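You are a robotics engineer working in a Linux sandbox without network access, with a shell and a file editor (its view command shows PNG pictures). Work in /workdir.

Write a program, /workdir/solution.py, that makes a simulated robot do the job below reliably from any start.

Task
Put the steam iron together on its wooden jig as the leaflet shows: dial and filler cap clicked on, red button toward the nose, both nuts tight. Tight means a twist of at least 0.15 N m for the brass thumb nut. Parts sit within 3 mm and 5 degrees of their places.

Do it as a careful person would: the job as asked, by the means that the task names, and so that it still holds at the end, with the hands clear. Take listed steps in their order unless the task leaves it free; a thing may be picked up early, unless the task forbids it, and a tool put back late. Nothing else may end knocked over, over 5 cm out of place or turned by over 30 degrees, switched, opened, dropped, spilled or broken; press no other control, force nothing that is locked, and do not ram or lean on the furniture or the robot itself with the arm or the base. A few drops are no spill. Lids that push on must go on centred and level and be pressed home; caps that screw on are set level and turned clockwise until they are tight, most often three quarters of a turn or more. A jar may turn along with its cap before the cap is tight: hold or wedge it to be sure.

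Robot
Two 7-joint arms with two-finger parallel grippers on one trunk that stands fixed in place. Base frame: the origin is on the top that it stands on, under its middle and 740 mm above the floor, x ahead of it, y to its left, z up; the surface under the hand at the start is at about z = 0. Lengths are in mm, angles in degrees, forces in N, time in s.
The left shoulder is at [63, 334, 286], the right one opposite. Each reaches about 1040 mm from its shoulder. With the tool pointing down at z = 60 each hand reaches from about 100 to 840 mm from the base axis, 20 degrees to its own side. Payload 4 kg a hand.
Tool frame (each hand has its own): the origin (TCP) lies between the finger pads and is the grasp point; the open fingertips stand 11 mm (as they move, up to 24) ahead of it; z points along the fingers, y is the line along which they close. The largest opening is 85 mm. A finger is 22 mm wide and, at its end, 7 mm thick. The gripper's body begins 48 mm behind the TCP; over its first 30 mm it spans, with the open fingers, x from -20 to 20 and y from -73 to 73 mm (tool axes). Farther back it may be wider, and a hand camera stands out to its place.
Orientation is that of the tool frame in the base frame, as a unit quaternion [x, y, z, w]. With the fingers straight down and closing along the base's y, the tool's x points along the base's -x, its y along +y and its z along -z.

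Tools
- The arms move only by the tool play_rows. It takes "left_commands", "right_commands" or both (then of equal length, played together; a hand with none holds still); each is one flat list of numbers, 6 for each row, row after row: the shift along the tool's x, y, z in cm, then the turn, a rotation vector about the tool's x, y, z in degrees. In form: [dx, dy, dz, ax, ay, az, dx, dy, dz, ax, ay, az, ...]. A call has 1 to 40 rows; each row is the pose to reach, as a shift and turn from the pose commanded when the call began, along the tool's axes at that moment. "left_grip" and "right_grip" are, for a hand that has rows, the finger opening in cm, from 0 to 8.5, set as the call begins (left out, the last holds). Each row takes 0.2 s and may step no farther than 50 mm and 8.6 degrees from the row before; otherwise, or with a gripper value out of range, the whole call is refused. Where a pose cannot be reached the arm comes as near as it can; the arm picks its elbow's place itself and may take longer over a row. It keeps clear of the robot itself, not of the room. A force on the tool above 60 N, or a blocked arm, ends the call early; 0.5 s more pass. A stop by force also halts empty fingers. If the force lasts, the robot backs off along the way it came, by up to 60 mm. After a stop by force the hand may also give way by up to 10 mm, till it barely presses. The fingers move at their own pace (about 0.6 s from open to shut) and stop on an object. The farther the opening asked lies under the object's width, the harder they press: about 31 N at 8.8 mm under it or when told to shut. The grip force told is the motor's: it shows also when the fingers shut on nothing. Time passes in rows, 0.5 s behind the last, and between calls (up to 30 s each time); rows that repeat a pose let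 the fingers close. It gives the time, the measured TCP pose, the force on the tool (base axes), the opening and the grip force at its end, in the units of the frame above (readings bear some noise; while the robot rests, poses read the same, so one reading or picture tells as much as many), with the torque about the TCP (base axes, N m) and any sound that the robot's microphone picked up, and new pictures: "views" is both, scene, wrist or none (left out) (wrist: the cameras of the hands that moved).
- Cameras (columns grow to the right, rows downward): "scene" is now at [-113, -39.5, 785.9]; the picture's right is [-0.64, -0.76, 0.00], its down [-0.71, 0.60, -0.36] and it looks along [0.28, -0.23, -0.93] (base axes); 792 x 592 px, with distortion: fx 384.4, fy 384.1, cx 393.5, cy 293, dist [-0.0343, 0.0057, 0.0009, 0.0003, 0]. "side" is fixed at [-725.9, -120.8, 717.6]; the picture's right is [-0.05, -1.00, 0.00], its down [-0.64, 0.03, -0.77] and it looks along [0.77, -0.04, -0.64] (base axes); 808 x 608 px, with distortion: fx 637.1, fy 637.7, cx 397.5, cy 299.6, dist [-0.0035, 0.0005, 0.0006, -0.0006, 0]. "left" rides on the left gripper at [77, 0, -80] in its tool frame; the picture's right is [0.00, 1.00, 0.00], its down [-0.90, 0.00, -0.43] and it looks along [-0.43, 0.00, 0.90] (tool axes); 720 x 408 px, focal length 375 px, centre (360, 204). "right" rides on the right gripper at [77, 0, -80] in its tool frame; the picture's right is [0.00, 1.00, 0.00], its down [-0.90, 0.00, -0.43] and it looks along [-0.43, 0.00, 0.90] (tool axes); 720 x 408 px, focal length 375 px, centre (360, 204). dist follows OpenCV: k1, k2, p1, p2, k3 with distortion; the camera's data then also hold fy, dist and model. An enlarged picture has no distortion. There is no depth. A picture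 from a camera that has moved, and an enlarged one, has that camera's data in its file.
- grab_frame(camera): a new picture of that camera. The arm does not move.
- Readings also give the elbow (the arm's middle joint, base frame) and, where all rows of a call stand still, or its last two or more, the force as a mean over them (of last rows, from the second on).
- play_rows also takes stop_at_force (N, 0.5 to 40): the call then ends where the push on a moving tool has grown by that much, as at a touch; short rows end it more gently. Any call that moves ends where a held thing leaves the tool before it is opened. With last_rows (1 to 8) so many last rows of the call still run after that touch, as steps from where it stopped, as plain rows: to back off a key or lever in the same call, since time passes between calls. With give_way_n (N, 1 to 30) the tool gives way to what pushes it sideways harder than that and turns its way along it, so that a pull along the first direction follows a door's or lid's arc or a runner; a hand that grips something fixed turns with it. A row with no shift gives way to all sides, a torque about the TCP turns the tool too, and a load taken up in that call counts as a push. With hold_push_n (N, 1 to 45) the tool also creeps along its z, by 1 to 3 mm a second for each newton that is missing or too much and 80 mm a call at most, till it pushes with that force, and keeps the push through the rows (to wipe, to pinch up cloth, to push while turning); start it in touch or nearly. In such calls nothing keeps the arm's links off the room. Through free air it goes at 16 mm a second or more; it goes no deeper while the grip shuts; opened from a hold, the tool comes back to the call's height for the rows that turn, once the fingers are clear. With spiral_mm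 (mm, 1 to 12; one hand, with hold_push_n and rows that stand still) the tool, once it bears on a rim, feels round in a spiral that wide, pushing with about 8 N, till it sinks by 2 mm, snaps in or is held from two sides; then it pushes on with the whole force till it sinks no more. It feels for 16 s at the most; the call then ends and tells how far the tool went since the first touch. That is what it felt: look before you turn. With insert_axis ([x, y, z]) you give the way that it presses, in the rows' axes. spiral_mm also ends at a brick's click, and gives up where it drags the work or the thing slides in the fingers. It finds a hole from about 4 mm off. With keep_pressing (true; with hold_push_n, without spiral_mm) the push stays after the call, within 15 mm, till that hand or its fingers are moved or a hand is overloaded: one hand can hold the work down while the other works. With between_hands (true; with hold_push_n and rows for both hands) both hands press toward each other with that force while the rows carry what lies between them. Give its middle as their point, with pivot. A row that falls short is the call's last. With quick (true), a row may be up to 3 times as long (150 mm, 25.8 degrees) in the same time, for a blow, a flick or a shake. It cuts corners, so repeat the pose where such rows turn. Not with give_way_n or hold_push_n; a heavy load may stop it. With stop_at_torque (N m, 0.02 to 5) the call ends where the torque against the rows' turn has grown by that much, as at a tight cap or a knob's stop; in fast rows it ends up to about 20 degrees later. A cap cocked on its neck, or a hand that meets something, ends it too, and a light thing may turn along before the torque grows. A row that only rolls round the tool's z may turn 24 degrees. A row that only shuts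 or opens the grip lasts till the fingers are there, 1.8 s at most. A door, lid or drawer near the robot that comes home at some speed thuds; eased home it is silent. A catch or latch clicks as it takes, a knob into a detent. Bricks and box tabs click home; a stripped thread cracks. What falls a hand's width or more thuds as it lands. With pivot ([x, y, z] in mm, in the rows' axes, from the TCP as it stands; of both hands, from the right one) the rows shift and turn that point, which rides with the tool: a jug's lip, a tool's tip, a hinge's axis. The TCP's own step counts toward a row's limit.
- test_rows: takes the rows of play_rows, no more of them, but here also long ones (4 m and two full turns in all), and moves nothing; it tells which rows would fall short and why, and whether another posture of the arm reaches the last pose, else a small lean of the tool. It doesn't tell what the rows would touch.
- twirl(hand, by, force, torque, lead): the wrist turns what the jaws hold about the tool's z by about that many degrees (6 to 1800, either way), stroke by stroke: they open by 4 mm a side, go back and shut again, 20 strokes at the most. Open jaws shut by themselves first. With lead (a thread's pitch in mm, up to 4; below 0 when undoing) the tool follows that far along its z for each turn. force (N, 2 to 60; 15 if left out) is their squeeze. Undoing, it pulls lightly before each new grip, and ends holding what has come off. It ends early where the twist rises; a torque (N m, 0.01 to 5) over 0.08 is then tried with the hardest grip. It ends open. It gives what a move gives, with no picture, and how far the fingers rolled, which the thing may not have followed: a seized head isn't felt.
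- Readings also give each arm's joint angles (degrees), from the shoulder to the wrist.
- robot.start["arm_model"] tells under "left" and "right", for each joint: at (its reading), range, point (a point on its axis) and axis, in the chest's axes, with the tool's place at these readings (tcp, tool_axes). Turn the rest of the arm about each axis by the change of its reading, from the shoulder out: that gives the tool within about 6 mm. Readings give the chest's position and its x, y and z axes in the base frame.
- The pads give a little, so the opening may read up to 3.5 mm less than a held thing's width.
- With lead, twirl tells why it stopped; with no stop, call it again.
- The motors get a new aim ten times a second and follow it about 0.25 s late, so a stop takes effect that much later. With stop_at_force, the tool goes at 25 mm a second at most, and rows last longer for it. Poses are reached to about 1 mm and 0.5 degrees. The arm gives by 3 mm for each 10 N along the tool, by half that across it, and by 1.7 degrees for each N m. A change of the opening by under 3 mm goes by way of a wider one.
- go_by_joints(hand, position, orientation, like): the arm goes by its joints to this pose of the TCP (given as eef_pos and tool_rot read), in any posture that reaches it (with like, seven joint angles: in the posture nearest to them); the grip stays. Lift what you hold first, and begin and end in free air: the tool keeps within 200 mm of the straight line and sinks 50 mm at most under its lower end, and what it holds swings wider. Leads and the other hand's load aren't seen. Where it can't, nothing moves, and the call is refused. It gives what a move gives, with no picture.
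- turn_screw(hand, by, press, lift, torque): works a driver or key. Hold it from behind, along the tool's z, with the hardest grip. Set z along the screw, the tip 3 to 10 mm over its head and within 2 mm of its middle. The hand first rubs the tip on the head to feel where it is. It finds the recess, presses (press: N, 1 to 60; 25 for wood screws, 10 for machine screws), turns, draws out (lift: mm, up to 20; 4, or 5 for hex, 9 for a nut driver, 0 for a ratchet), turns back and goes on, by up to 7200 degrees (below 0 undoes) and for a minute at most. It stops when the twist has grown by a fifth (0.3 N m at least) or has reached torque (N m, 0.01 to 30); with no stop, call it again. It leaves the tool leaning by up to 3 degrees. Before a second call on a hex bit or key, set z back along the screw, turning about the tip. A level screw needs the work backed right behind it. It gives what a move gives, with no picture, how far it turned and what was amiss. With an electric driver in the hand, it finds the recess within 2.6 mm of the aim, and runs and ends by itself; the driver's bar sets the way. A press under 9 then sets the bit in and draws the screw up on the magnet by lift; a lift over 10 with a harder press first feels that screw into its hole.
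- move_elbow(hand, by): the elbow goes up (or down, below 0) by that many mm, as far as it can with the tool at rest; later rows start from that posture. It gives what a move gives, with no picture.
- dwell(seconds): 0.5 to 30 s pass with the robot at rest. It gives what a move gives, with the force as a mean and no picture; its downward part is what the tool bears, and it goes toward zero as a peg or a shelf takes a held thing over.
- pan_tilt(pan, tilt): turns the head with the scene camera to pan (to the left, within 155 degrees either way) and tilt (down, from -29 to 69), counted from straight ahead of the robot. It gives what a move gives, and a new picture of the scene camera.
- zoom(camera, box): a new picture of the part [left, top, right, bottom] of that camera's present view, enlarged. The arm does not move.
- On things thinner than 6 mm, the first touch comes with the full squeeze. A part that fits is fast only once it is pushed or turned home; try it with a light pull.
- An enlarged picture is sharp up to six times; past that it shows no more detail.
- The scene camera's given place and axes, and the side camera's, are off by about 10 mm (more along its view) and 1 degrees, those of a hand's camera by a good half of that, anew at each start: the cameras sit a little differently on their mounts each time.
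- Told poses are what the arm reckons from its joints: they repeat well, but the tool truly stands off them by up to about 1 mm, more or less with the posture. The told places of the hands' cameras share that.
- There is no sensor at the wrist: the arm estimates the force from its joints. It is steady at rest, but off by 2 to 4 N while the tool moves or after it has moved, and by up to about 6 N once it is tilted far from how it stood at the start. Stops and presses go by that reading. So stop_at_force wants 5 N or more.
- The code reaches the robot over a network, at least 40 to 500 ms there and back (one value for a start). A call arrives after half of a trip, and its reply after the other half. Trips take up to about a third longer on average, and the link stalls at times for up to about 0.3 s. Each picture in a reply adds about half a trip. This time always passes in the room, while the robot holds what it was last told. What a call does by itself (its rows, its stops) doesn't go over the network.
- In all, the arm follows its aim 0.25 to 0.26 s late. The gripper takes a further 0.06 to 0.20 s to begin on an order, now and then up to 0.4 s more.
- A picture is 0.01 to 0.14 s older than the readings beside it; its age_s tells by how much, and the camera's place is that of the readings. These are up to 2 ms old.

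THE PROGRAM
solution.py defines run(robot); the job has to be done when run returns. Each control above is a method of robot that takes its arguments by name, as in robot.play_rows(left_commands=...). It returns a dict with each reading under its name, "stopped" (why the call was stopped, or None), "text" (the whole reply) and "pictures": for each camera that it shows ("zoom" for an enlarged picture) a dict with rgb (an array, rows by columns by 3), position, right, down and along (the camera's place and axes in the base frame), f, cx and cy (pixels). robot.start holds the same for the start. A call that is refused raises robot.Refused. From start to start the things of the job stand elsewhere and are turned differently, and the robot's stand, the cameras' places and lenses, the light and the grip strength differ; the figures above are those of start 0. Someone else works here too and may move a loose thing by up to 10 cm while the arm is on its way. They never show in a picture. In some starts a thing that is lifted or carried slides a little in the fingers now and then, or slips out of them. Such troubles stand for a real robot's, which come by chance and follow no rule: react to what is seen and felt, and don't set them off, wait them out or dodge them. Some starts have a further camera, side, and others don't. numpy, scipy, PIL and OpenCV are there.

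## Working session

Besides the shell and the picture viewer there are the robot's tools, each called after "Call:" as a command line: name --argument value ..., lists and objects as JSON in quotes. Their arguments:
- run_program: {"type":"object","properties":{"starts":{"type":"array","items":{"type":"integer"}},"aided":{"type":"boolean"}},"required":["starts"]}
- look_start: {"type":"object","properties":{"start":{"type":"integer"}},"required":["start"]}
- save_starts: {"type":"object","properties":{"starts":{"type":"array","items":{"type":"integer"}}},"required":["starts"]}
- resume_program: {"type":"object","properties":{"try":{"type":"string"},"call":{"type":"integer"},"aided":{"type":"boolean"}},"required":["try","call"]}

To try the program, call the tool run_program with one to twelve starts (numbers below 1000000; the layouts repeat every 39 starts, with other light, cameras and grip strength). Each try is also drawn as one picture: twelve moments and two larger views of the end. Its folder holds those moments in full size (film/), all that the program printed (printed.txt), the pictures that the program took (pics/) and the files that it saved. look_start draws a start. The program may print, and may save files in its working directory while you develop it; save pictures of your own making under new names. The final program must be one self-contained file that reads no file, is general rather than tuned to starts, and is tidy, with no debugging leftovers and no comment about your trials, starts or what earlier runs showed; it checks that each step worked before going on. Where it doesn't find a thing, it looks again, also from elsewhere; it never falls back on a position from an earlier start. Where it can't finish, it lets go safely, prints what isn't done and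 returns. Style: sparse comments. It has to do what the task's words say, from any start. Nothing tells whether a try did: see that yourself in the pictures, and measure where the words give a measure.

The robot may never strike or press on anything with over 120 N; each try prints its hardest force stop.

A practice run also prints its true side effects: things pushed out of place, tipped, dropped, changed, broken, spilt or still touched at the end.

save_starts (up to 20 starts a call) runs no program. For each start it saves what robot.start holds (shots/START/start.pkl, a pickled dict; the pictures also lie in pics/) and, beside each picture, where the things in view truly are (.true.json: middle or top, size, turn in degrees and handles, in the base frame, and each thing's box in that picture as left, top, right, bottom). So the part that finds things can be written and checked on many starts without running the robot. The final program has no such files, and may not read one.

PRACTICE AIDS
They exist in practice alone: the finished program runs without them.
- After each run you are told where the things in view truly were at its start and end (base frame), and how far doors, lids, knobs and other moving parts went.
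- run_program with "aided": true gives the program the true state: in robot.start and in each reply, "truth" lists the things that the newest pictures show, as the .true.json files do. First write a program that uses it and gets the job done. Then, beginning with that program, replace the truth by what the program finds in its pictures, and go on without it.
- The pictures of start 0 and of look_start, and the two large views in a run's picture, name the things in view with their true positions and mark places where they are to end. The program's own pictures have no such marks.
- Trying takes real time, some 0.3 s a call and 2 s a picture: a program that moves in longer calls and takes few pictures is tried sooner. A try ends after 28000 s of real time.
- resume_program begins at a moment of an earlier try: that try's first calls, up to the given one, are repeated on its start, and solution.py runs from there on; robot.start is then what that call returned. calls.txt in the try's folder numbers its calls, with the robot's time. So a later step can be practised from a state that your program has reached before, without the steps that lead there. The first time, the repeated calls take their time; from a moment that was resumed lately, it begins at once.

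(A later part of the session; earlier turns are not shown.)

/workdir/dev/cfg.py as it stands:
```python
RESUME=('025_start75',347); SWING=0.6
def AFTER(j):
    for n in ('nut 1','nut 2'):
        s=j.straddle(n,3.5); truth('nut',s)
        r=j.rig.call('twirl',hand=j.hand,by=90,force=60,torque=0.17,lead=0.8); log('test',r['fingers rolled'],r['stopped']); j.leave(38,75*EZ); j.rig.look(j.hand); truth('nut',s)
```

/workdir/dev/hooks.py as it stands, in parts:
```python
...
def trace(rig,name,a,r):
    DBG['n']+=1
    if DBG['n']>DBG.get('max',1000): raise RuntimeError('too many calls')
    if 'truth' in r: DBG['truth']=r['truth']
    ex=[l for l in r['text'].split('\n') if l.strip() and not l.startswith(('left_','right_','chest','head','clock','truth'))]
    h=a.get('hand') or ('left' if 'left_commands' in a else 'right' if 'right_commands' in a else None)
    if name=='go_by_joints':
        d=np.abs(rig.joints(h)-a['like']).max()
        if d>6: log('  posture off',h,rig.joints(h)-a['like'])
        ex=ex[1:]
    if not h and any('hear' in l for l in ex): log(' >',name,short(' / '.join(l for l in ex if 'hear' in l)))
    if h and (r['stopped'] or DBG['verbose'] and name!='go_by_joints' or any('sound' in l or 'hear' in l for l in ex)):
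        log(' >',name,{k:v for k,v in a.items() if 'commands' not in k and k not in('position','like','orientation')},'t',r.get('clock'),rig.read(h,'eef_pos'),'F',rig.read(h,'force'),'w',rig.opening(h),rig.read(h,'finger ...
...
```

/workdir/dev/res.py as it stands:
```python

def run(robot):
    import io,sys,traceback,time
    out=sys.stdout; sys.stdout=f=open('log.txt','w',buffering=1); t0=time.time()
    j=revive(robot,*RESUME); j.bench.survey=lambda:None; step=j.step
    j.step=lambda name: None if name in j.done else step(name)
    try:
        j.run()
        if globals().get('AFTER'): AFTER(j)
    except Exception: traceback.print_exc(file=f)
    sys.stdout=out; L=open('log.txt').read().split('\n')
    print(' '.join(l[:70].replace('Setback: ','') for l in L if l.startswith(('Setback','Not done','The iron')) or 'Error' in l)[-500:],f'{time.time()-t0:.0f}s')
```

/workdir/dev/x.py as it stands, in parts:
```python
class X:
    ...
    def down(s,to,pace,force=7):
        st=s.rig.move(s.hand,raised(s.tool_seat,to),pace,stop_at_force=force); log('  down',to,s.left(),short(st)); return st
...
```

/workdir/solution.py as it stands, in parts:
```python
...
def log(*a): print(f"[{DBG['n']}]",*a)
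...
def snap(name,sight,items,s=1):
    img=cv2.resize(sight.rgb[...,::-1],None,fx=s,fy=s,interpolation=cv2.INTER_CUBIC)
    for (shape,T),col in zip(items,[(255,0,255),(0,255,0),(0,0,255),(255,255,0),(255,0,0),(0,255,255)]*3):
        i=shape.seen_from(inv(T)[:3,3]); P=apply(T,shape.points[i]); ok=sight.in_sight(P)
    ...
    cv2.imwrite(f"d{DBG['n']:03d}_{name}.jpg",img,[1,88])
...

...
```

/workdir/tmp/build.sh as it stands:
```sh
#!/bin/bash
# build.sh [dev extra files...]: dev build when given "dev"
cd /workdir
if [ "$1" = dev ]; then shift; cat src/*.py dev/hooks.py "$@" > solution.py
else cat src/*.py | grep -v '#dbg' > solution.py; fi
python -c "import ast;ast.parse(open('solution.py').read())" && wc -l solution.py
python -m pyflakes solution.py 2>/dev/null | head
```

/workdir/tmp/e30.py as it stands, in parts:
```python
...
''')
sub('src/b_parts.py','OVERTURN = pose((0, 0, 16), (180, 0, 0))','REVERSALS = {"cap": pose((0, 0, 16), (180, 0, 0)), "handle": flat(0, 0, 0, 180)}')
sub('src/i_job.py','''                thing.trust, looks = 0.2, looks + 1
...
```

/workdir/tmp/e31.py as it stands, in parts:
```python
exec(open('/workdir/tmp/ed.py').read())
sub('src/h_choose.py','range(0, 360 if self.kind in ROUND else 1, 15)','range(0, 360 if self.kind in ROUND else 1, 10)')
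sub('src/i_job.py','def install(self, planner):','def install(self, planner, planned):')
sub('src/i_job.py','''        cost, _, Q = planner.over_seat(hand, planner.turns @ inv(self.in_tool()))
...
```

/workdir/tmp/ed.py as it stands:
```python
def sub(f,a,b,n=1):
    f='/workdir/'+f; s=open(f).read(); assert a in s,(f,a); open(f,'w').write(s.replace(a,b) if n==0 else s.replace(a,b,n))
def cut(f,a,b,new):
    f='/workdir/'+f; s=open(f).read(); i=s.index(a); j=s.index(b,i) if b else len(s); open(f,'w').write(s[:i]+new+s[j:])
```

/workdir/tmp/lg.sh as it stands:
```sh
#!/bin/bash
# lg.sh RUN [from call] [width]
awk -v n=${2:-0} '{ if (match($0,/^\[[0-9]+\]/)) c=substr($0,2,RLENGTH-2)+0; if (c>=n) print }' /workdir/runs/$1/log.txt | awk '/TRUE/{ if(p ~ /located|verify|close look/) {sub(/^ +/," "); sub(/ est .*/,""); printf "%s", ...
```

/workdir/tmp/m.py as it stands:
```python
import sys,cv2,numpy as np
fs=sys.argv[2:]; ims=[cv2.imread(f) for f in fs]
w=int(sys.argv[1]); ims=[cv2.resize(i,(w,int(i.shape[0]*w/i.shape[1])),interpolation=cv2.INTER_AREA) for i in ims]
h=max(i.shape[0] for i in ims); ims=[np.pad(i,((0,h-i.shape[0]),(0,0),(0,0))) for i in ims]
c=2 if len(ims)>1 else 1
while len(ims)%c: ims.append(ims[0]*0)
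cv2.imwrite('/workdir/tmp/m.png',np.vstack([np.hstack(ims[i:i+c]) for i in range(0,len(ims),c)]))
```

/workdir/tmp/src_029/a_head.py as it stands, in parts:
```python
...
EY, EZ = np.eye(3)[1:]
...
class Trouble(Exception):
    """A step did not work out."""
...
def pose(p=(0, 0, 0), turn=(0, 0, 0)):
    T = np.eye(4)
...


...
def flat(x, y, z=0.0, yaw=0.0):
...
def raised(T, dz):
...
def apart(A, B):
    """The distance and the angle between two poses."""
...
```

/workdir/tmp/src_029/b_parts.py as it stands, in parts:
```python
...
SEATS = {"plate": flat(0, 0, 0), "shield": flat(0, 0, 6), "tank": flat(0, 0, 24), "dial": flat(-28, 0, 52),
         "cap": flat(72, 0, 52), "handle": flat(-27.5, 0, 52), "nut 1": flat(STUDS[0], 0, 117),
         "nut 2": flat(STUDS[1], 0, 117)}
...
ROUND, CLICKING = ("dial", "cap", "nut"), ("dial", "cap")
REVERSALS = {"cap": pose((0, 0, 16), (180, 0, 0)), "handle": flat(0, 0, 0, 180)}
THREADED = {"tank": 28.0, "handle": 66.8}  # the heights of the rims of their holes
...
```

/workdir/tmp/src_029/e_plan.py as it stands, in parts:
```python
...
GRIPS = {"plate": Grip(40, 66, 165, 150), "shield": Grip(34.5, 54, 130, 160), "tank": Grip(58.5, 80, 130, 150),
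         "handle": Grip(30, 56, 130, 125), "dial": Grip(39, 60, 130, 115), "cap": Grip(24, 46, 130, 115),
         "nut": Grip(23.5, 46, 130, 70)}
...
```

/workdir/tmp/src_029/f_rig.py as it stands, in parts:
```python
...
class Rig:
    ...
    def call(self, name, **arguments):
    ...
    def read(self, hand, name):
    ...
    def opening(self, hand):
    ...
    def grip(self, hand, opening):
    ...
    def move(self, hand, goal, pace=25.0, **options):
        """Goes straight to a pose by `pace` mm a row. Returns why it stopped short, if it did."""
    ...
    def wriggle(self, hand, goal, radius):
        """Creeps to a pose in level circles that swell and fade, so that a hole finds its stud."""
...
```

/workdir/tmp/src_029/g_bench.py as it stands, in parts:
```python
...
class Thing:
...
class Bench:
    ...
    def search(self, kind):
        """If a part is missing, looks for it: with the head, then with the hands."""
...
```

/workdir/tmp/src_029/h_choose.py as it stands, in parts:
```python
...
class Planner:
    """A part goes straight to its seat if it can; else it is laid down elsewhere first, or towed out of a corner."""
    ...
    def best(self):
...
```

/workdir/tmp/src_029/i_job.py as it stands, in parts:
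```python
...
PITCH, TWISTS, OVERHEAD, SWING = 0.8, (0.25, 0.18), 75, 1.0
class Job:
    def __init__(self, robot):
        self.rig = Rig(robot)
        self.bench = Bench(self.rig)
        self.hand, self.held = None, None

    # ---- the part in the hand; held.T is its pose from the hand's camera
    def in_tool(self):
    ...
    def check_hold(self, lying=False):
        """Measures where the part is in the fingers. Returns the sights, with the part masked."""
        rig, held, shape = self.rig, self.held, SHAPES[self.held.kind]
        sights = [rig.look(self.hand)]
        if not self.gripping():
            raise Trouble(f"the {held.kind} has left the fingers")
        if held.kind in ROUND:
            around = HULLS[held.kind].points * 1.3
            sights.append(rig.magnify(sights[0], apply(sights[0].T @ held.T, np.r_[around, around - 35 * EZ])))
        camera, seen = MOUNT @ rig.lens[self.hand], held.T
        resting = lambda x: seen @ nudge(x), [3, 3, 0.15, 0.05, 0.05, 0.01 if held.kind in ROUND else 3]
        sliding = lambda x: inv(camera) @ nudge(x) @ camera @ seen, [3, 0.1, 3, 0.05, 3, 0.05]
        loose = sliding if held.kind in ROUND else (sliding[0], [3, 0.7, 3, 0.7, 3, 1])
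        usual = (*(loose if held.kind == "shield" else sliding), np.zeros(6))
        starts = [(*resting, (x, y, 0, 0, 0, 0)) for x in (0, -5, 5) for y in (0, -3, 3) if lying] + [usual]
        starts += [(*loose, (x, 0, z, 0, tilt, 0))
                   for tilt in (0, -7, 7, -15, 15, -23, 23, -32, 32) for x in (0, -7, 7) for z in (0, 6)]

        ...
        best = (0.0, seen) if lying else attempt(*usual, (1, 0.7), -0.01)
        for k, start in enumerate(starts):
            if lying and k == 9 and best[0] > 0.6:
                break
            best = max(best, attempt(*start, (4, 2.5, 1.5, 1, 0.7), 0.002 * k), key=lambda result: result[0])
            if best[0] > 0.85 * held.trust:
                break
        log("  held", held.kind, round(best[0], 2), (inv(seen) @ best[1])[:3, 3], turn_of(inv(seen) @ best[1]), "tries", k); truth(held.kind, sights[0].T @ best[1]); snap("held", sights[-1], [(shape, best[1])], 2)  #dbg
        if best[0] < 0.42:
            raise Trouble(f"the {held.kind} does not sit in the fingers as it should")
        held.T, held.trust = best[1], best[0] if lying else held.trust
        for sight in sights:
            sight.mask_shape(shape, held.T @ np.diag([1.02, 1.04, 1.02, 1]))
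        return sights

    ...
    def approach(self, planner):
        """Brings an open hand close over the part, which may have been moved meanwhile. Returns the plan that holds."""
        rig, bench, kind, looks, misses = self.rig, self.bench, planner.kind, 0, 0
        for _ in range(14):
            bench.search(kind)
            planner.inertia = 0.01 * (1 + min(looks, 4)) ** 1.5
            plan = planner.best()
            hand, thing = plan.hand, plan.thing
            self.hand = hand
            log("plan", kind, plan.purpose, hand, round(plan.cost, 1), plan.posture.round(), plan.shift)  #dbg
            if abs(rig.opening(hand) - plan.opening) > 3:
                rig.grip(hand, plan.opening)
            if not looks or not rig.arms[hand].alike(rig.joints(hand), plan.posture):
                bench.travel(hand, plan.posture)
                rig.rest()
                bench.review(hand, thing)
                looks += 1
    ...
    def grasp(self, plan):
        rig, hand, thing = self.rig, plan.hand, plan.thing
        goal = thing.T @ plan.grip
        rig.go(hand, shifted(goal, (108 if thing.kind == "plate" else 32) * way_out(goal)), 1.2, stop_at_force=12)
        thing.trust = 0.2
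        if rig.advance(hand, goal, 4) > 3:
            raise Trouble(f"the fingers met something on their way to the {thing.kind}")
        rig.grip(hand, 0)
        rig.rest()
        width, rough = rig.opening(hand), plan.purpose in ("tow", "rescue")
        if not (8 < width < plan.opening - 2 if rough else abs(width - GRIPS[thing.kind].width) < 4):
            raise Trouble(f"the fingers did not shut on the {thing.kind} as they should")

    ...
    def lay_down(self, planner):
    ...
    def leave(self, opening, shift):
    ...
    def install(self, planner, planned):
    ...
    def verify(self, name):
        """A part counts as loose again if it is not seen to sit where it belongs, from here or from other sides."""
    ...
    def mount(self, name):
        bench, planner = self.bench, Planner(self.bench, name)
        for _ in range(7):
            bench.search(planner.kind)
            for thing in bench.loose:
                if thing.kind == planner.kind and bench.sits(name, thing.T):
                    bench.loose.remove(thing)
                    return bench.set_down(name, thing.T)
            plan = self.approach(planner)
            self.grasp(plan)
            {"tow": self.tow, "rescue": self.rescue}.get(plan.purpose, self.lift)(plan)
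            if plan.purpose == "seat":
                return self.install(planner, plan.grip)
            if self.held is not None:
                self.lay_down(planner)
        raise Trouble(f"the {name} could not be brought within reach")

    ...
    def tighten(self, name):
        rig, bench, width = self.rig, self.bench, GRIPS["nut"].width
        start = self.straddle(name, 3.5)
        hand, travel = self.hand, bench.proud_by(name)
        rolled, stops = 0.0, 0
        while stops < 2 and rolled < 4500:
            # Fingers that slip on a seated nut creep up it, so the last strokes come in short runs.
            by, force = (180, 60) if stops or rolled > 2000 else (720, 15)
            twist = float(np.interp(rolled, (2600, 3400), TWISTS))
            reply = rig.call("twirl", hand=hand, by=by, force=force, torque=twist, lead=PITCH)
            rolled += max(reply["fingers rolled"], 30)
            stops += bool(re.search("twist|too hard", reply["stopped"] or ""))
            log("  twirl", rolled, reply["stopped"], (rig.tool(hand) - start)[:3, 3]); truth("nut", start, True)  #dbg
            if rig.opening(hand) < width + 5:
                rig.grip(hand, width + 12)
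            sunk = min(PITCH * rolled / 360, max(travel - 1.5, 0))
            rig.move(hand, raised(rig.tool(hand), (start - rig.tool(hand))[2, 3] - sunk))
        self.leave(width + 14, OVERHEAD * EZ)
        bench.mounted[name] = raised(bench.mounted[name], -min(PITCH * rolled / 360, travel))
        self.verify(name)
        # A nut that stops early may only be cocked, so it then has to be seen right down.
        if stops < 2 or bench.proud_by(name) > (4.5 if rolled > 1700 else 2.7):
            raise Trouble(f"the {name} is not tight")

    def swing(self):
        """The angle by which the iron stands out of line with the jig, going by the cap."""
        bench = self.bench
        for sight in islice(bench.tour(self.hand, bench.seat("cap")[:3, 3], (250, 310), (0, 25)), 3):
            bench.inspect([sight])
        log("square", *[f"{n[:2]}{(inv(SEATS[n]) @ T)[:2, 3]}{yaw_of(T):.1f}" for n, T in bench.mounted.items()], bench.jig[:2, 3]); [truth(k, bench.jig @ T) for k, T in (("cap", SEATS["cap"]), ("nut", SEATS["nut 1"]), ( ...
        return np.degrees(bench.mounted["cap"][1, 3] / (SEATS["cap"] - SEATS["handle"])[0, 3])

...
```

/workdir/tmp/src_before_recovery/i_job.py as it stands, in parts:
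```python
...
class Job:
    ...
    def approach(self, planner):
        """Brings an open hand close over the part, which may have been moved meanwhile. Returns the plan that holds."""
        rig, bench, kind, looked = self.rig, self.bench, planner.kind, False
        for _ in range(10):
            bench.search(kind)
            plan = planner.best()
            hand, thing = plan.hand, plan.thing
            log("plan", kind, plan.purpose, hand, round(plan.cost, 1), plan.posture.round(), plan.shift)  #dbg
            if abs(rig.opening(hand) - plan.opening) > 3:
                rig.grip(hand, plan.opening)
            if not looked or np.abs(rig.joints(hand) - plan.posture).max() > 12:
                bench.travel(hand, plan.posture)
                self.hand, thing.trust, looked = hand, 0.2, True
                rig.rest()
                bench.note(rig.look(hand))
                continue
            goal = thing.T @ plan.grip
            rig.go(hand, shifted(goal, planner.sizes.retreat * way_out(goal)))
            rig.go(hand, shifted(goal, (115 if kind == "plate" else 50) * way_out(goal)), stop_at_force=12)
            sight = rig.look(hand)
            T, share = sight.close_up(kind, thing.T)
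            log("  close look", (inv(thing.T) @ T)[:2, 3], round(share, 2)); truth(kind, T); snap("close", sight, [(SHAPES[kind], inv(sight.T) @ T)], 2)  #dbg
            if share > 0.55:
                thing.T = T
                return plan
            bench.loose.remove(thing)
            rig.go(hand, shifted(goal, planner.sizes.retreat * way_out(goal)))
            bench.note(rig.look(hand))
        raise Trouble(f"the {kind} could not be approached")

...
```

```bash
cd /workdir && cp -r src tmp/src_029b && python - <<'EOF'
exec(open('tmp/ed.py').read())
sub('src/b_parts.py','REVERSALS = {"cap": pose((0, 0, 16), (180, 0, 0)), "handle": flat(0, 0, 0, 180)}',
 'REVERSALS = {"cap": pose((0, 0, 16), (180, 0, 0)), "nut": pose((0, 0, 13), (180, 0, 0)), "handle": flat(0, 0, 0, 180)}')
J='src/i_job.py'
sub(J,'        self.hand, self.held = None, None\n','        self.hand, self.held, self.span = None, None, 0.0\n')
sub(J,'''        if held.kind in ROUND:
            around =''','''        if held.kind in ROUND:
            if abs(rig.opening(self.hand) - self.span) > 2.5:
                raise Trouble(f"the {held.kind} has slid off the pads")
            around =''')
sub(J,'        if best[0] < 0.42:\n','        if best[0] < (0.6 if held.kind in ROUND and not lying else 0.42):\n')
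sub(J,'''        width, rough = rig.opening(hand), plan.purpose in ("tow", "rescue")
        if not (8 < width < plan.opening - 2 if rough else abs(width - GRIPS[thing.kind].width) < 4):''',
'''        self.span, rough = rig.opening(hand), plan.purpose in ("tow", "rescue")
        if not (8 < self.span < plan.opening - 2 if rough else abs(self.span - GRIPS[thing.kind].width) < 4):''')
sub(J,'''        rig, bench, kind, looks, misses = self.rig, self.bench, planner.kind, 0, 0
        for _ in range(14):
            bench.search(kind)
            planner.inertia = 0.01 * (1 + min(looks, 4)) ** 1.5
            plan = planner.best()
            hand, thing = plan.hand, plan.thing
''','''        rig, bench, kind, looks, misses, planned_for = self.rig, self.bench, planner.kind, 0, 0, None
        for _ in range(14):
            bench.search(kind)
            # Slight differences between looks must not tip the choice to and fro.
            planner.inertia = 0.01 * (1 + min(looks, 4)) ** 1.5
            unmoved = [t for t in bench.loose if looks > 2 and t.kind == kind and max(apart(t.T, planned_for)) < 3]
            if unmoved:
                plan = plan._replace(thing=unmoved[0])
            else:
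                plan = planner.best()
                planned_for = plan.thing.T
            hand, thing = plan.hand, plan.thing
''')
sub(J,'''        self.leave(width + 14, OVERHEAD * EZ)
        bench.mounted[name] = raised(bench.mounted[name], -min(PITCH * rolled / 360, travel))
        self.verify(name)
''','''        spins = not stops and not rig.call("twirl", hand=hand, by=180, force=60, torque=0.06)["stopped"]
        self.leave(width + 14, OVERHEAD * EZ)
        bench.mounted[name] = raised(bench.mounted[name], -min(PITCH * rolled / 360, travel))
        self.verify(name)
        # The two faces of a nut look alike, but its thread only takes from one.
        if spins:
            bench.loose.append(Thing("nut", bench.jig @ bench.mounted.pop(name) @ REVERSALS["nut"]))
            raise Trouble(f"the {name} spins freely and has to be turned over")
''')
sub(J,'''        for _ in range(7):
            try:''','''        for _ in range(10):
            try:''')
open('dev/cfg.py','w').write("RESUME=('029_start93',482)\n")
EOF
sed -n 325,366p runs/029_start93/log.txt | cut -c1-190
```

```text
[439] KEEP nut 2
[439] plan nut seat right 1.4 [ 39.  62.  -0.  31.   4.  82. -39.] None
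[443] note right le(571,315,3|0.61) nu(633,99|0.80) 
[443] plan nut seat right 1.0 [ 39.  62.  -0.  32.   4.  82. -39.] None
[446]   close look [ 3.64 -0.62] 0.9
      TRUE [636.0, 99.0] 45.0 0 [0.0, 13.0] est [636.79  98.55   0.  ] -0.0 0.0
[452]   held nut 0.93 [-0.07 -0.49  0.06] [ 0.  0. -0.] tries 0
      TRUE [636.0, 99.0] 45.0 0 [0.0, 13.0] est [636.69  98.2    0.21] 0.0 0.1
[454]  > play_rows {} t 920.0 [628.5  99.3 139.9] F [0.  0.3 0.1] w 0.0 28.5 | row 7: the held thing left the tool; the commanded pose is now the measured one |  / row 7: the held thing left
Setback: the right arm was stopped: stopped in row 7 (right hand): the held thing left the tool; the commanded pose is now the measured one.
[459] note scene le(571,315,3|0.60) nu(607,60|0.65) 
[460] note scene le(571,315,3|0.67) nu(607,60|0.63) 
[460] plan nut seat right 1.1 [35. 59.  0. 38. -0. 83. 25.] None
[465] note right le(571,315,3|0.66) nu(607,56|0.59) 
[465] plan nut seat right 0.9 [35. 58.  0. 39. -0. 83. 45.] None
[468] note right le(571,315,3|0.64) nu(607,56|0.20) 
[468] plan nut seat right 0.4 [35. 58.  0. 39. -0. 83. 45.] None
[471]   close look [2.74 3.87] 0.92
      TRUE [608.0, 60.0] -102.0 180 [0.0, 13.0] est [609.28  59.82   0.  ] -0.0 0.0
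[477]   held nut 0.99 [ 0.53 -0.09  0.06] [-0.02  0.01 -0.  ] tries 0
      TRUE [608.0, 60.0] -101.0 180 [0.0, 13.0] est [609.73  59.49   0.15] -0.0 0.1
[481]   held nut 0.99 [-0.12 -0.42 -0.32] [-0.79  0.15 -0.  ] tries 0
      TRUE [608.0, 60.0] -101.0 180 [130.0, 143.0] est [608.98  59.29 129.7 ] 0.0 0.8
[482] KEEP insert
[482]   line up 31.4 0.19
[486]   held nut 1.0 [-0.01 -0.03 -0.08] [ 0.12 -0.02  0.  ] tries 0
      TRUE [645.0, -39.0] -111.0 179 [168.0, 181.0] est [646.18 -39.47 168.03] -10.3 0.1
[486]   inspect 0.81 1704 [ 0.08  0.69 -0.14  0.07  0.02  0.07] sh[0.07 0.3  0.11] ta[-0.19 -0.33  0.07] di[0.65 0.26 0.  ] ca[-0.72 -0.26  0.  ] ha[-0.3  -0.65 -0.11] nu[ 0.13 -0.22 -0.  ]
[486]   studs 0.75 [ 0.19 -0.34 -0.1 ] [0.06 0.18 0.08]
[486]   line up 0.43 0.49
[489]   held nut 1.0 [-0.02 -0.11 -0.11] [-0.09  0.02 -0.  ] tries 0
      TRUE [645.0, -40.0] -111.0 180 [151.0, 164.0] est [646.08 -41.39 150.55] -9.9 0.4
[489]   stage 21 0.0 [-0.25 -0.86 20.42] [ 0.03  0.44 -9.99] [ 0.  -2.5  0. ]
[492]   held nut 1.0 [0.06 0.24 0.24] [ 0.21 -0.04  0.  ] tries 0
      TRUE [645.0, -40.0] -111.0 180 [138.0, 151.0] est [646.39 -41.14 138.05] -9.9 0.4
[492]   stage 7 0.0 [ 0.06 -0.61  7.92] [ -0.34  -0.16 -10.01] [-0.6 -3.7  0.1]
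[495]   inspect 0.84 1649 [ 0.24 -0.23 -0.26 -0.05  0.02  0.05] sh[0.18 0.36 0.19] ta[-0.01  0.26  0.22] di[-0.03  0.16  0.  ] ca[ 0.02 -0.03 -0.  ] ha[0.14 0.07 0.17] nu[-0.1 -0.3 -0. ] nu[
[495]   studs 1.0 [ 0.42 -0.16 -0.  ] [0.24 0.2  0.4 ]
[495] verify nut 2 0.88 [-0.33  0.03  0.87] 1.09 -0.15
      TRUE [645.0, -39.0] -109.0 180 [130.0, 143.0] est [646.36 -40.13 130.99] 0.1 1.1
[498]   inspect 0.82 1631 [-0.21  0.02 -0.23 -0.06  0.03 -0.02] sh[0.12 0.06 0.  ] ta[-0.06  0.03  0.05] di[0.07 0.   0.  ] ca[-0.11  0.06 -0.  ] ha[-0.04 -0.03  0.11] nu[ 0.02 -0.1   0.  ] 
[498]   studs 0.97 [ 0.15 -0.17 -0.11] [0.18 0.2  0.22]
```

```bash
cd /workdir && python - <<'EOF'
exec(open('tmp/ed.py').read())
sub('dev/res.py',"    try:\n        j.run()","    try:\n        if j.held:\n            j.span=j.rig.opening(j.hand); j.install(Planner(j.bench,next(n for n in SEATS if n not in j.bench.mounted)),inv(j.in_tool()))\n        j.run()")
sub('dev/hooks.py',"DBG.get('max',1000)","DBG.get('max',1600)")
EOF
tmp/build.sh dev dev/cfg.py dev/res.py
```

```text
2235 solution.py
```

Call:
resume_program --try "029_start93" --call 482 --aided true

```text
start 93: the program ran to its end; ended at 1890 s after 162 calls; force stops 0; side effects: none; picture: runs/030_start93/film.png
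truly, at the start (base frame, mm): sole plate middle [297.0, -162.0, 67.0], turned -169.0 degrees; cream heat shield middle [854.0, -194.0, 9.0], turned 58.0 degrees; green water tank middle [202.0, 149.0, 19.0], turned 178.0 degrees; grey handle middle [896.0, 65.0, 33.0], turned -135.0 degrees; black heat dial middle [334.0, 20.0, 8.0], turned -2.0 degrees; yellow filler cap middle [755.0, 140.0, 8.0], turned 154.0 degrees; brass thumb nut middle [553.0, 114.0, 7.0], turned -168.0 degrees; brass thumb nut middle [636.0, 99.0, 7.0], turned 45.0 degrees; leaflet middle [567.0, 314.0, 133.0], turned 3.0 degrees
truly, at the end (base frame, mm): sole plate middle [611.0, -40.0, 79.0], turned 0.0 degrees; cream heat shield middle [611.0, -40.0, 27.0], turned 0.0 degrees; green water tank middle [611.0, -40.0, 54.0], turned 0.0 degrees; grey handle middle [583.0, -40.0, 97.0], turned 0.0 degrees; black heat dial middle [584.0, -40.0, 72.0], turned -11.0 degrees; yellow filler cap middle [684.0, -40.0, 72.0], turned 14.0 degrees; brass thumb nut middle [521.0, -40.0, 136.0], turned 160.0 degrees; brass thumb nut middle [646.0, -40.0, 136.0], turned 118.0 degrees
the nut 2 spins freely and has to be turned over. the right arm was stopped: stopped (right hand): the held thi The iron is put together. 680s
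```

```bash
cd /workdir && tmp/lg.sh 030_start93 530 190 | head -70
```

```text
[545] verify nut 2 0.82 [ 0.18 -0.44 -0.48] 1.94 0.29 TRUE [645.0, -42.0] -116.0 180 [130.0, 143.0]
Setback: the nut 2 spins freely and has to be turned over.
[546] plan nut rescue right 54.4 
[551] plan nut rescue right 52.5 
[554]   close look [-0.47  0.69] 0.56 TRUE [645.0, -42.0] -116.0 180 [130.0, 143.0]
[559]  > play_rows {} t 1570.8 [629.4 -32.6 155. ] F [-0.9 -0.9 -0.7] w 23.2 39.6 | row 10: the held thing left the tool; the commanded pose is now the measured one |  / row 10: the held thi
[560] lay down [ 572.84 -230.16] 42
[564]  > go_by_joints {'hand': 'right'} t 1582.4 [ 568.3 -296.2  141.5] F [-0.5 -3.3 -3.4] w 0.0 30.5 | stopped: the held thing left the tool; the commanded pose is now the measured one | st
Setback: the right arm was stopped: stopped (right hand): the held thing left the tool; the commanded pose is now the measured one.
[571] plan nut seat left 2.2 
[576] plan nut seat left 1.8 
[579]   close look [-1.35  0.14] 0.92 TRUE [528.0, -255.0] 170.0 0 [0.0, 13.0]
[609] verify nut 2 0.92 [ 0.23 -0.14  5.54] 0.68 0.3 TRUE [646.0, -40.0] -162.0 0 [135.0, 148.0]
[624]  > twirl {'hand': 'right', 'by': 180, 'force': 60, 'torque': 0.25, 'lead': 0.8} t 1848.7 [646.6 -40.  158.8] F [ 0.4 -3.4 -2.2] w 34.8 0.2 | the twist at the wrist rose to the torque a
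[626]  > twirl {'hand': 'right', 'by': 180, 'force': 60, 'torque': 0.25, 'lead': 0.8} t 1862.0 [646.6 -39.9 158.8] F [ 0.  -1.4 -0.8] w 34.8 0.0 | the twist at the wrist rose to the torque a
[630] verify nut 2 0.91 [0.15 0.14 0.47] 0.91 -0.44 TRUE [646.0, -40.0] 118.0 0 [130.0, 143.0]
[641] square pl[1.38 0.32]0.2 sh[ 1.43 -0.33]-0.3 ta[1.66 0.19]0.1 di[ 1.66 -0.33]-0.3 ca[1.67 0.12]-0.3 ha[0.84 0.57]0.1 nu[ 1.29 -0.25]0.1 nu[1.22 0.09]0.0 [611.07 -40.82]
The iron is put together.
```

View /workdir/runs/030_start93/film.png

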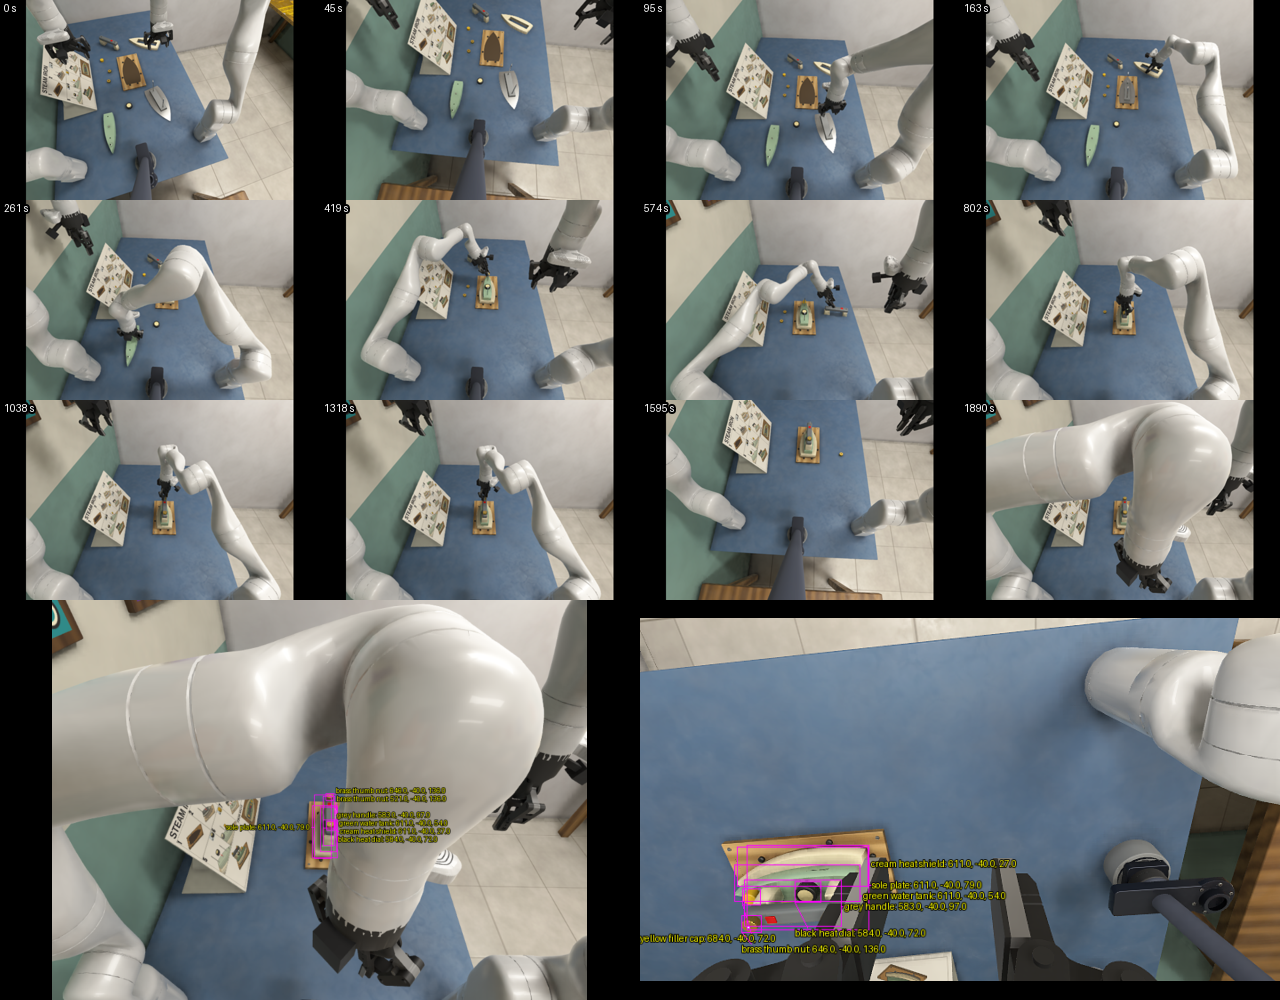

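```bash
cd /workdir && awk '{ if (match($0,/^\[[0-9]+\]/)) c=substr($0,2,RLENGTH-2)+0; if (c>=546 && c<=571) print }' runs/030_start93/log.txt | cut -c1-330; ls runs/030_start93/ | grep "^d5[56]" | grep jpg; sed -n 1,400p runs/030_start93/calls.txt | awk '$1>=60 && $1<=90' | head -5; ls runs/030_start93/pics | grep png | sed -n 1,200p | tr '\n' ' ' | cut -c1-900
```

```text
[546] plan nut rescue right 54.4 [59. 46. -3. 84. 72. 77. 52.] None
[551] note right le(571,315,3|0.63) nu(646,-42|0.20) 
[551] plan nut rescue right 52.5 [59. 46. -3. 84. 72. 77. 52.] None
[554]   close look [-0.47  0.69] 0.56
      TRUE [645.0, -42.0] -116.0 180 [130.0, 143.0] est [645.8  -42.52 142.32] -0.3 178.9
[559]  > play_rows {} t 1570.8 [629.4 -32.6 155. ] F [-0.9 -0.9 -0.7] w 23.2 39.6 | row 10: the held thing left the tool; the commanded pose is now the measured one |  / row 10: the held thing left the tool; the commanded pose is now the measured one
[560] lay down [ 572.84 -230.16] 42
[564]  > go_by_joints {'hand': 'right'} t 1582.4 [ 568.3 -296.2  141.5] F [-0.5 -3.3 -3.4] w 0.0 30.5 | stopped: the held thing left the tool; the commanded pose is now the measured one | stopped: the held thing left the tool; the commanded pose is now the measured one
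Setback: the right arm was stopped: stopped (right hand): the held thing left the tool; the commanded pose is now the measured one.
[570] note scene le(571,315,3|0.61) nu(528,-255|0.78) 
[571] note scene le(572,315,3|0.65) nu(529,-256|0.77) 
[571] plan nut seat left 2.2 [ 55.  61.  -0.  34.   7.  75. -36.] None
d554_close.jpg
60 95.3 s play_rows
61 95.4 s grab_frame
62 96.5 s play_rows
63 102.7 s play_rows
64 104.2 s play_rows
541_right.png 542_zoom.png 544_right.png 545_zoom.png 547_right.png 548_zoom.png 551_right.png 552_zoom.png 554_right.png 555_zoom.png 558_right.png 561_right.png 608_right.png 614_right.png 618_right.png 624_right.png 634_scene.png 635_scene.png 640_left.png 643_left.png 648_left.png 649_zoom.png 652_left.png 653_zoom.png 660_left.png 661_zoom.png 663_left.png 664_zoom.png 666_left.png 667_zoom.png 669_left.png 670_zoom.png 673_left.png 678_right.png 696_right.png 699_right.png 702_right.png 707_right.png 
```

```bash
cd /workdir && python tmp/m.py 640 runs/030_start93/pics/614_right.png runs/030_start93/pics/618_right.png runs/030_start93/pics/624_right.png runs/030_start93/d554_close.jpg; awk '$1>=612 && $1<=628' runs/030_start93/calls.txt | tr '\n' ';'
```

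```text
612 1648.0 s go_by_joints;613 1650.5 s go_by_joints;614 1651.6 s dwell;615 1651.6 s grab_frame;616 1653.5 s play_rows;617 1655.2 s play_rows;618 1657.8 s play_rows;619 1706.5 s twirl;620 1707.4 s play_rows;621 1764.5 s twirl;622 1765.5 s play_rows;623 1822.0 s twirl;624 1822.9 s play_rows;625 1848.7 s twirl;626 1849.6 s play_rows;627 1862.0 s twirl;628 1863.0 s play_rows;
```

View /workdir/tmp/m.png

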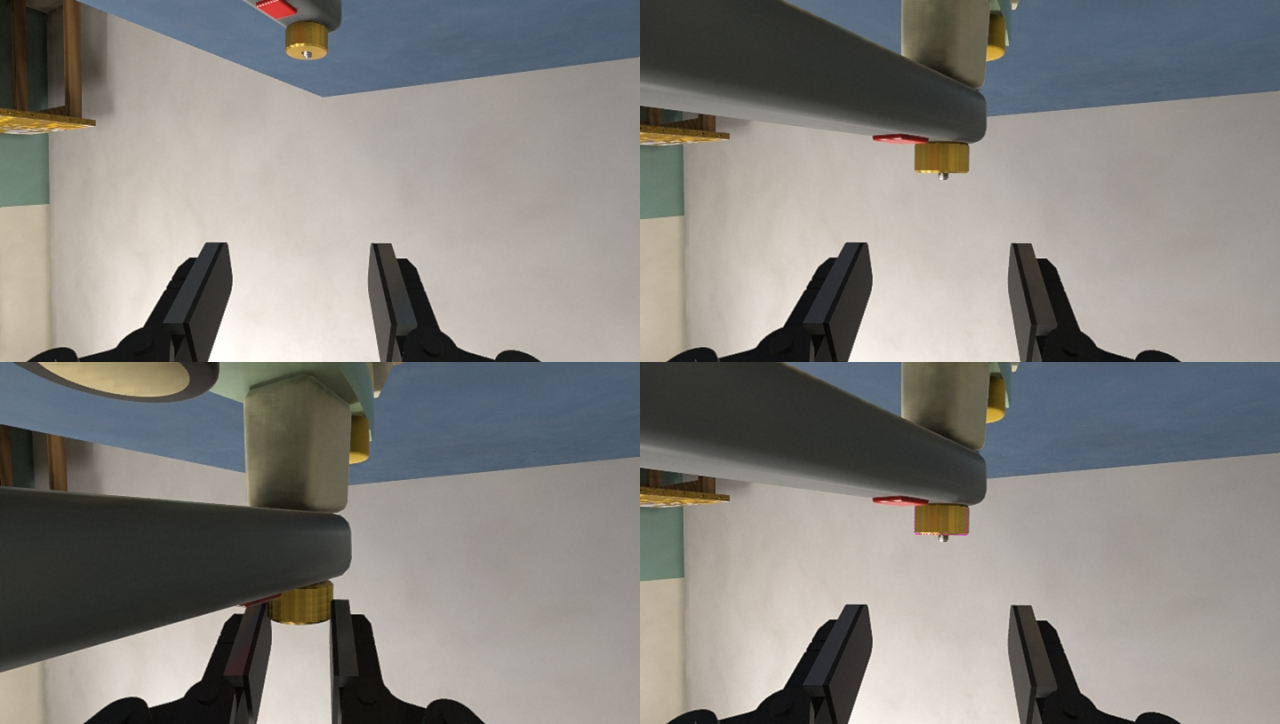

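```bash
cd /workdir && python - <<'EOF'
exec(open('tmp/ed.py').read())
J='src/i_job.py'
sub(J,'''        spins = not stops and not rig.call("twirl", hand=hand, by=180, force=60, torque=0.06)["stopped"]
''','''        if not stops and not rig.call("twirl", hand=hand, by=180, force=60, torque=0.06)["stopped"]:
            self.take_off(name, start)
            raise Trouble(f"the {name} spins freely and has to be turned over")
''')
sub(J,'''        # The two faces of a nut look alike, but its thread only takes from one.
        if spins:
            bench.loose.append(Thing("nut", bench.jig @ bench.mounted.pop(name) @ REVERSALS["nut"]))
            raise Trouble(f"the {name} spins freely and has to be turned over")
''','')
sub(J,'''    def swing(self):''','''    def take_off(self, name, tool):
        """A nut's two faces look alike, but its thread only takes from one: it is laid aside as upside down."""
        rig, bench, hand = self.rig, self.bench, self.hand
        rig.move(hand, tool)
        rig.grip(hand, 0)
        self.span = rig.opening(hand)
        self.held = Thing("nut", inv(tool @ rig.eye[hand]) @ bench.jig @ bench.mounted.pop(name), 0.9)
        rig.wriggle(hand, raised(tool, 50), 1)
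        self.lay_down(Planner(bench, name))
        bench.loose[-1].T = bench.loose[-1].T @ REVERSALS["nut"]

    def swing(self):''')
EOF
tmp/build.sh dev dev/cfg.py dev/res.py
```

```text
2244 solution.py
```

Call:
resume_program --try "029_start93" --call 482 --aided true

```text
start 93: the program ran to its end; ended at 2658 s after 326 calls; force stops 0; side effects: none; picture: runs/031_start93/film.png
truly, at the start (base frame, mm): sole plate middle [297.0, -162.0, 67.0], turned -169.0 degrees; cream heat shield middle [854.0, -194.0, 9.0], turned 58.0 degrees; green water tank middle [202.0, 149.0, 19.0], turned 178.0 degrees; grey handle middle [896.0, 65.0, 33.0], turned -135.0 degrees; black heat dial middle [334.0, 20.0, 8.0], turned -2.0 degrees; yellow filler cap middle [755.0, 140.0, 8.0], turned 154.0 degrees; brass thumb nut middle [553.0, 114.0, 7.0], turned -168.0 degrees; brass thumb nut middle [636.0, 99.0, 7.0], turned 45.0 degrees; leaflet middle [567.0, 314.0, 133.0], turned 3.0 degrees
truly, at the end (base frame, mm): sole plate middle [610.0, -40.0, 79.0], turned -1.0 degrees; cream heat shield middle [609.0, -41.0, 27.0], turned -1.0 degrees; green water tank middle [609.0, -40.0, 54.0], turned -1.0 degrees; grey handle middle [581.0, -39.0, 97.0], turned -1.0 degrees; black heat dial middle [582.0, -40.0, 72.0], turned -12.0 degrees; yellow filler cap middle [682.0, -42.0, 72.0], turned 13.0 degrees; brass thumb nut middle [520.0, -39.0, 136.0], turned 160.0 degrees; brass thumb nut middle [645.0, -41.0, 136.0], turned -16.0 degrees; leaflet middle [567.0, 314.0, 133.0], turned 3.0 degrees
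the right arm was stopped: stopped (right hand): the held thi the nut 2 spins freely and has to be turned over. the left arm was stopped: stopped in row 1 (left hand): the h The iron is put together. 1535s
```

```bash
cd /workdir && tmp/lg.sh 031_start93 530 200 | head -90
```

```text
[551] lay down [ 572.84 -230.16] -150
[553]  > go_by_joints {'hand': 'right'} t 1560.1 [ 567.4 -184.   276.8] F [ 0.9 -2.1 -0.4] w 0.0 31.9 | stopped: the held thing left the tool; the commanded pose is now the measured one | stopped: the
Setback: the right arm was stopped: stopped (right hand): the held thing left the tool; the commanded pose is now the measured one.
[560] plan nut seat right 0.8 
[565] plan nut seat right 0.3 
[568]   close look [1.2 1.6] 0.85 TRUE [616.0, -140.0] -130.0 180 [0.0, 13.0]
[601] verify nut 2 0.84 [ 0.71 -1.16  1.1 ] 1.14 -0.26 TRUE [645.0, -41.0] -96.0 180 [130.0, 143.0]
[643] lay down [ 617.84 -230.16] -29
[648]  > play_rows {'stop_at_force': 12} t 2170.8 [ 616.4 -230.1   68.7] F [-0.8 -2.2 -1.5] w 0.0 31.7 | row 21: the held thing left the tool; the commanded pose is now the measured one |  / row 21: t
Setback: the nut 2 spins freely and has to be turned over.
[655] plan nut rescue left 30.4 
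[661] plan nut rescue left 28.7 
[664]   close look [0.46 0.58] 0.87 TRUE [617.0, -230.0] -117.0 180 [0.0, 13.0]
[671] lay down [347.84  39.84] -63
[678]  > play_rows {'stop_at_force': 12} t 2236.9 [360.   46.8  56.5] F [-1.3  4.1  1.7] w 0.0 29.8 | row 24: the held thing left the tool; the commanded pose is now the measured one |  / row 24: the 
[682] plan nut rescue left 8.6 
[687] plan nut rescue left 7.4 
[690]   close look [-0.46  1.03] 0.18 TRUE [379.0, 56.0] -51.0 0 [0.0, 13.0]
[706]   located nut [384.99 228.35  40.1 ] 2 81 0.24 369 TRUE [379.0, 56.0] -51.0 0 [0.0, 13.0]
[706]   located nut [389.07 218.75  64.14] -180 91 0.12 339 TRUE [379.0, 56.0] -51.0 0 [0.0, 13.0]
[706]   located nut [382.73 226.6   91.05] 125 103 0.28 402 TRUE [379.0, 56.0] -51.0 0 [0.0, 13.0]
[706]   located nut [380.48  55.69  -0.04] 128 1 0.92 519 TRUE [379.0, 56.0] -51.0 0 [0.0, 13.0]
[706] plan nut seat left 2.9 
[714] plan nut seat left 1.5 
[717]   close look [3.53 4.49] 0.95 TRUE [379.0, 56.0] -51.0 0 [0.0, 13.0]
[725]  > play_rows {} t 2335.1 [382.4  56.3  63.9] F [0.8 3.4 1.6] w 0.0 28.9 | row 1: the held thing left the tool; the commanded pose is now the measured one |  / row 1: the held thing left the tool
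Setback: the left arm was stopped: stopped in row 1 (left hand): the held thing left the tool; the commanded pose is now the measured one.
[730] plan nut seat left 1.5 
[734] plan nut seat left 1.1 
[737]   close look [-1.46  0.16] 0.91 TRUE [383.0, 51.0] -52.0 0 [0.0, 13.0]
[775] verify nut 2 0.94 [-0.38 -0.08  5.36] 1.34 -0.2 TRUE [644.0, -39.0] 62.0 0 [135.0, 148.0]
[790]  > twirl {'hand': 'right', 'by': 180, 'force': 60, 'torque': 0.25, 'lead': 0.8} t 2617.2 [645.  -40.7 159.5] F [-2.4 -3.5 -0.5] w 34.4 0.0 | the twist at the wrist rose to the torque asked for |
[792]  > twirl {'hand': 'right', 'by': 180, 'force': 60, 'torque': 0.25, 'lead': 0.8} t 2630.6 [644.9 -41.1 159.8] F [-0.7 -2.9 -1.9] w 36.0 0.0 | the twist at the wrist rose to the torque asked for |
[796] verify nut 2 0.97 [-0.14 -0.91 -0.2 ] 1.23 0.56 TRUE [645.0, -41.0] -16.0 0 [130.0, 143.0]
[805] square pl[-0.22 -0.36]-0.7 sh[-0.26 -0.69]-1.1 ta[ 0.02 -0.22]-0.6 di[ 0.36 -0.38]-0.3 ca[ 0.28 -1.48]-0.3 ha[-0.59  0.57]-0.4 nu[ 0.07 -0.09]0.1 nu[-0.23 -0.78]-0.3 [611.07 -40.82]
The iron is put together.
```

```bash
cd /workdir && cp -r src tmp/src_032 && tmp/build.sh && python tmp/lint.py; grep -c "dbg\|log(\|truth\|snap(" solution.py; grep -n "dbg\|log(\|truth\|snap(\|open(\|pickle" solution.py | head; cp solution.py tmp/final_032.py
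```

```text
2150 solution.py
3
497:        blueness = np.log(colours[:, 2] / colours[:, 0]) - 2 * (colours[:, 2] < colours[:, 1])
498:        bluest = np.percentile(blueness, 95) if self.blue is None else np.log(self.blue[2] / self.blue[0]) + 0.04
505:            r, g, b = np.log((self.soft + 4) / self.blue).transpose(2, 0, 1)
```

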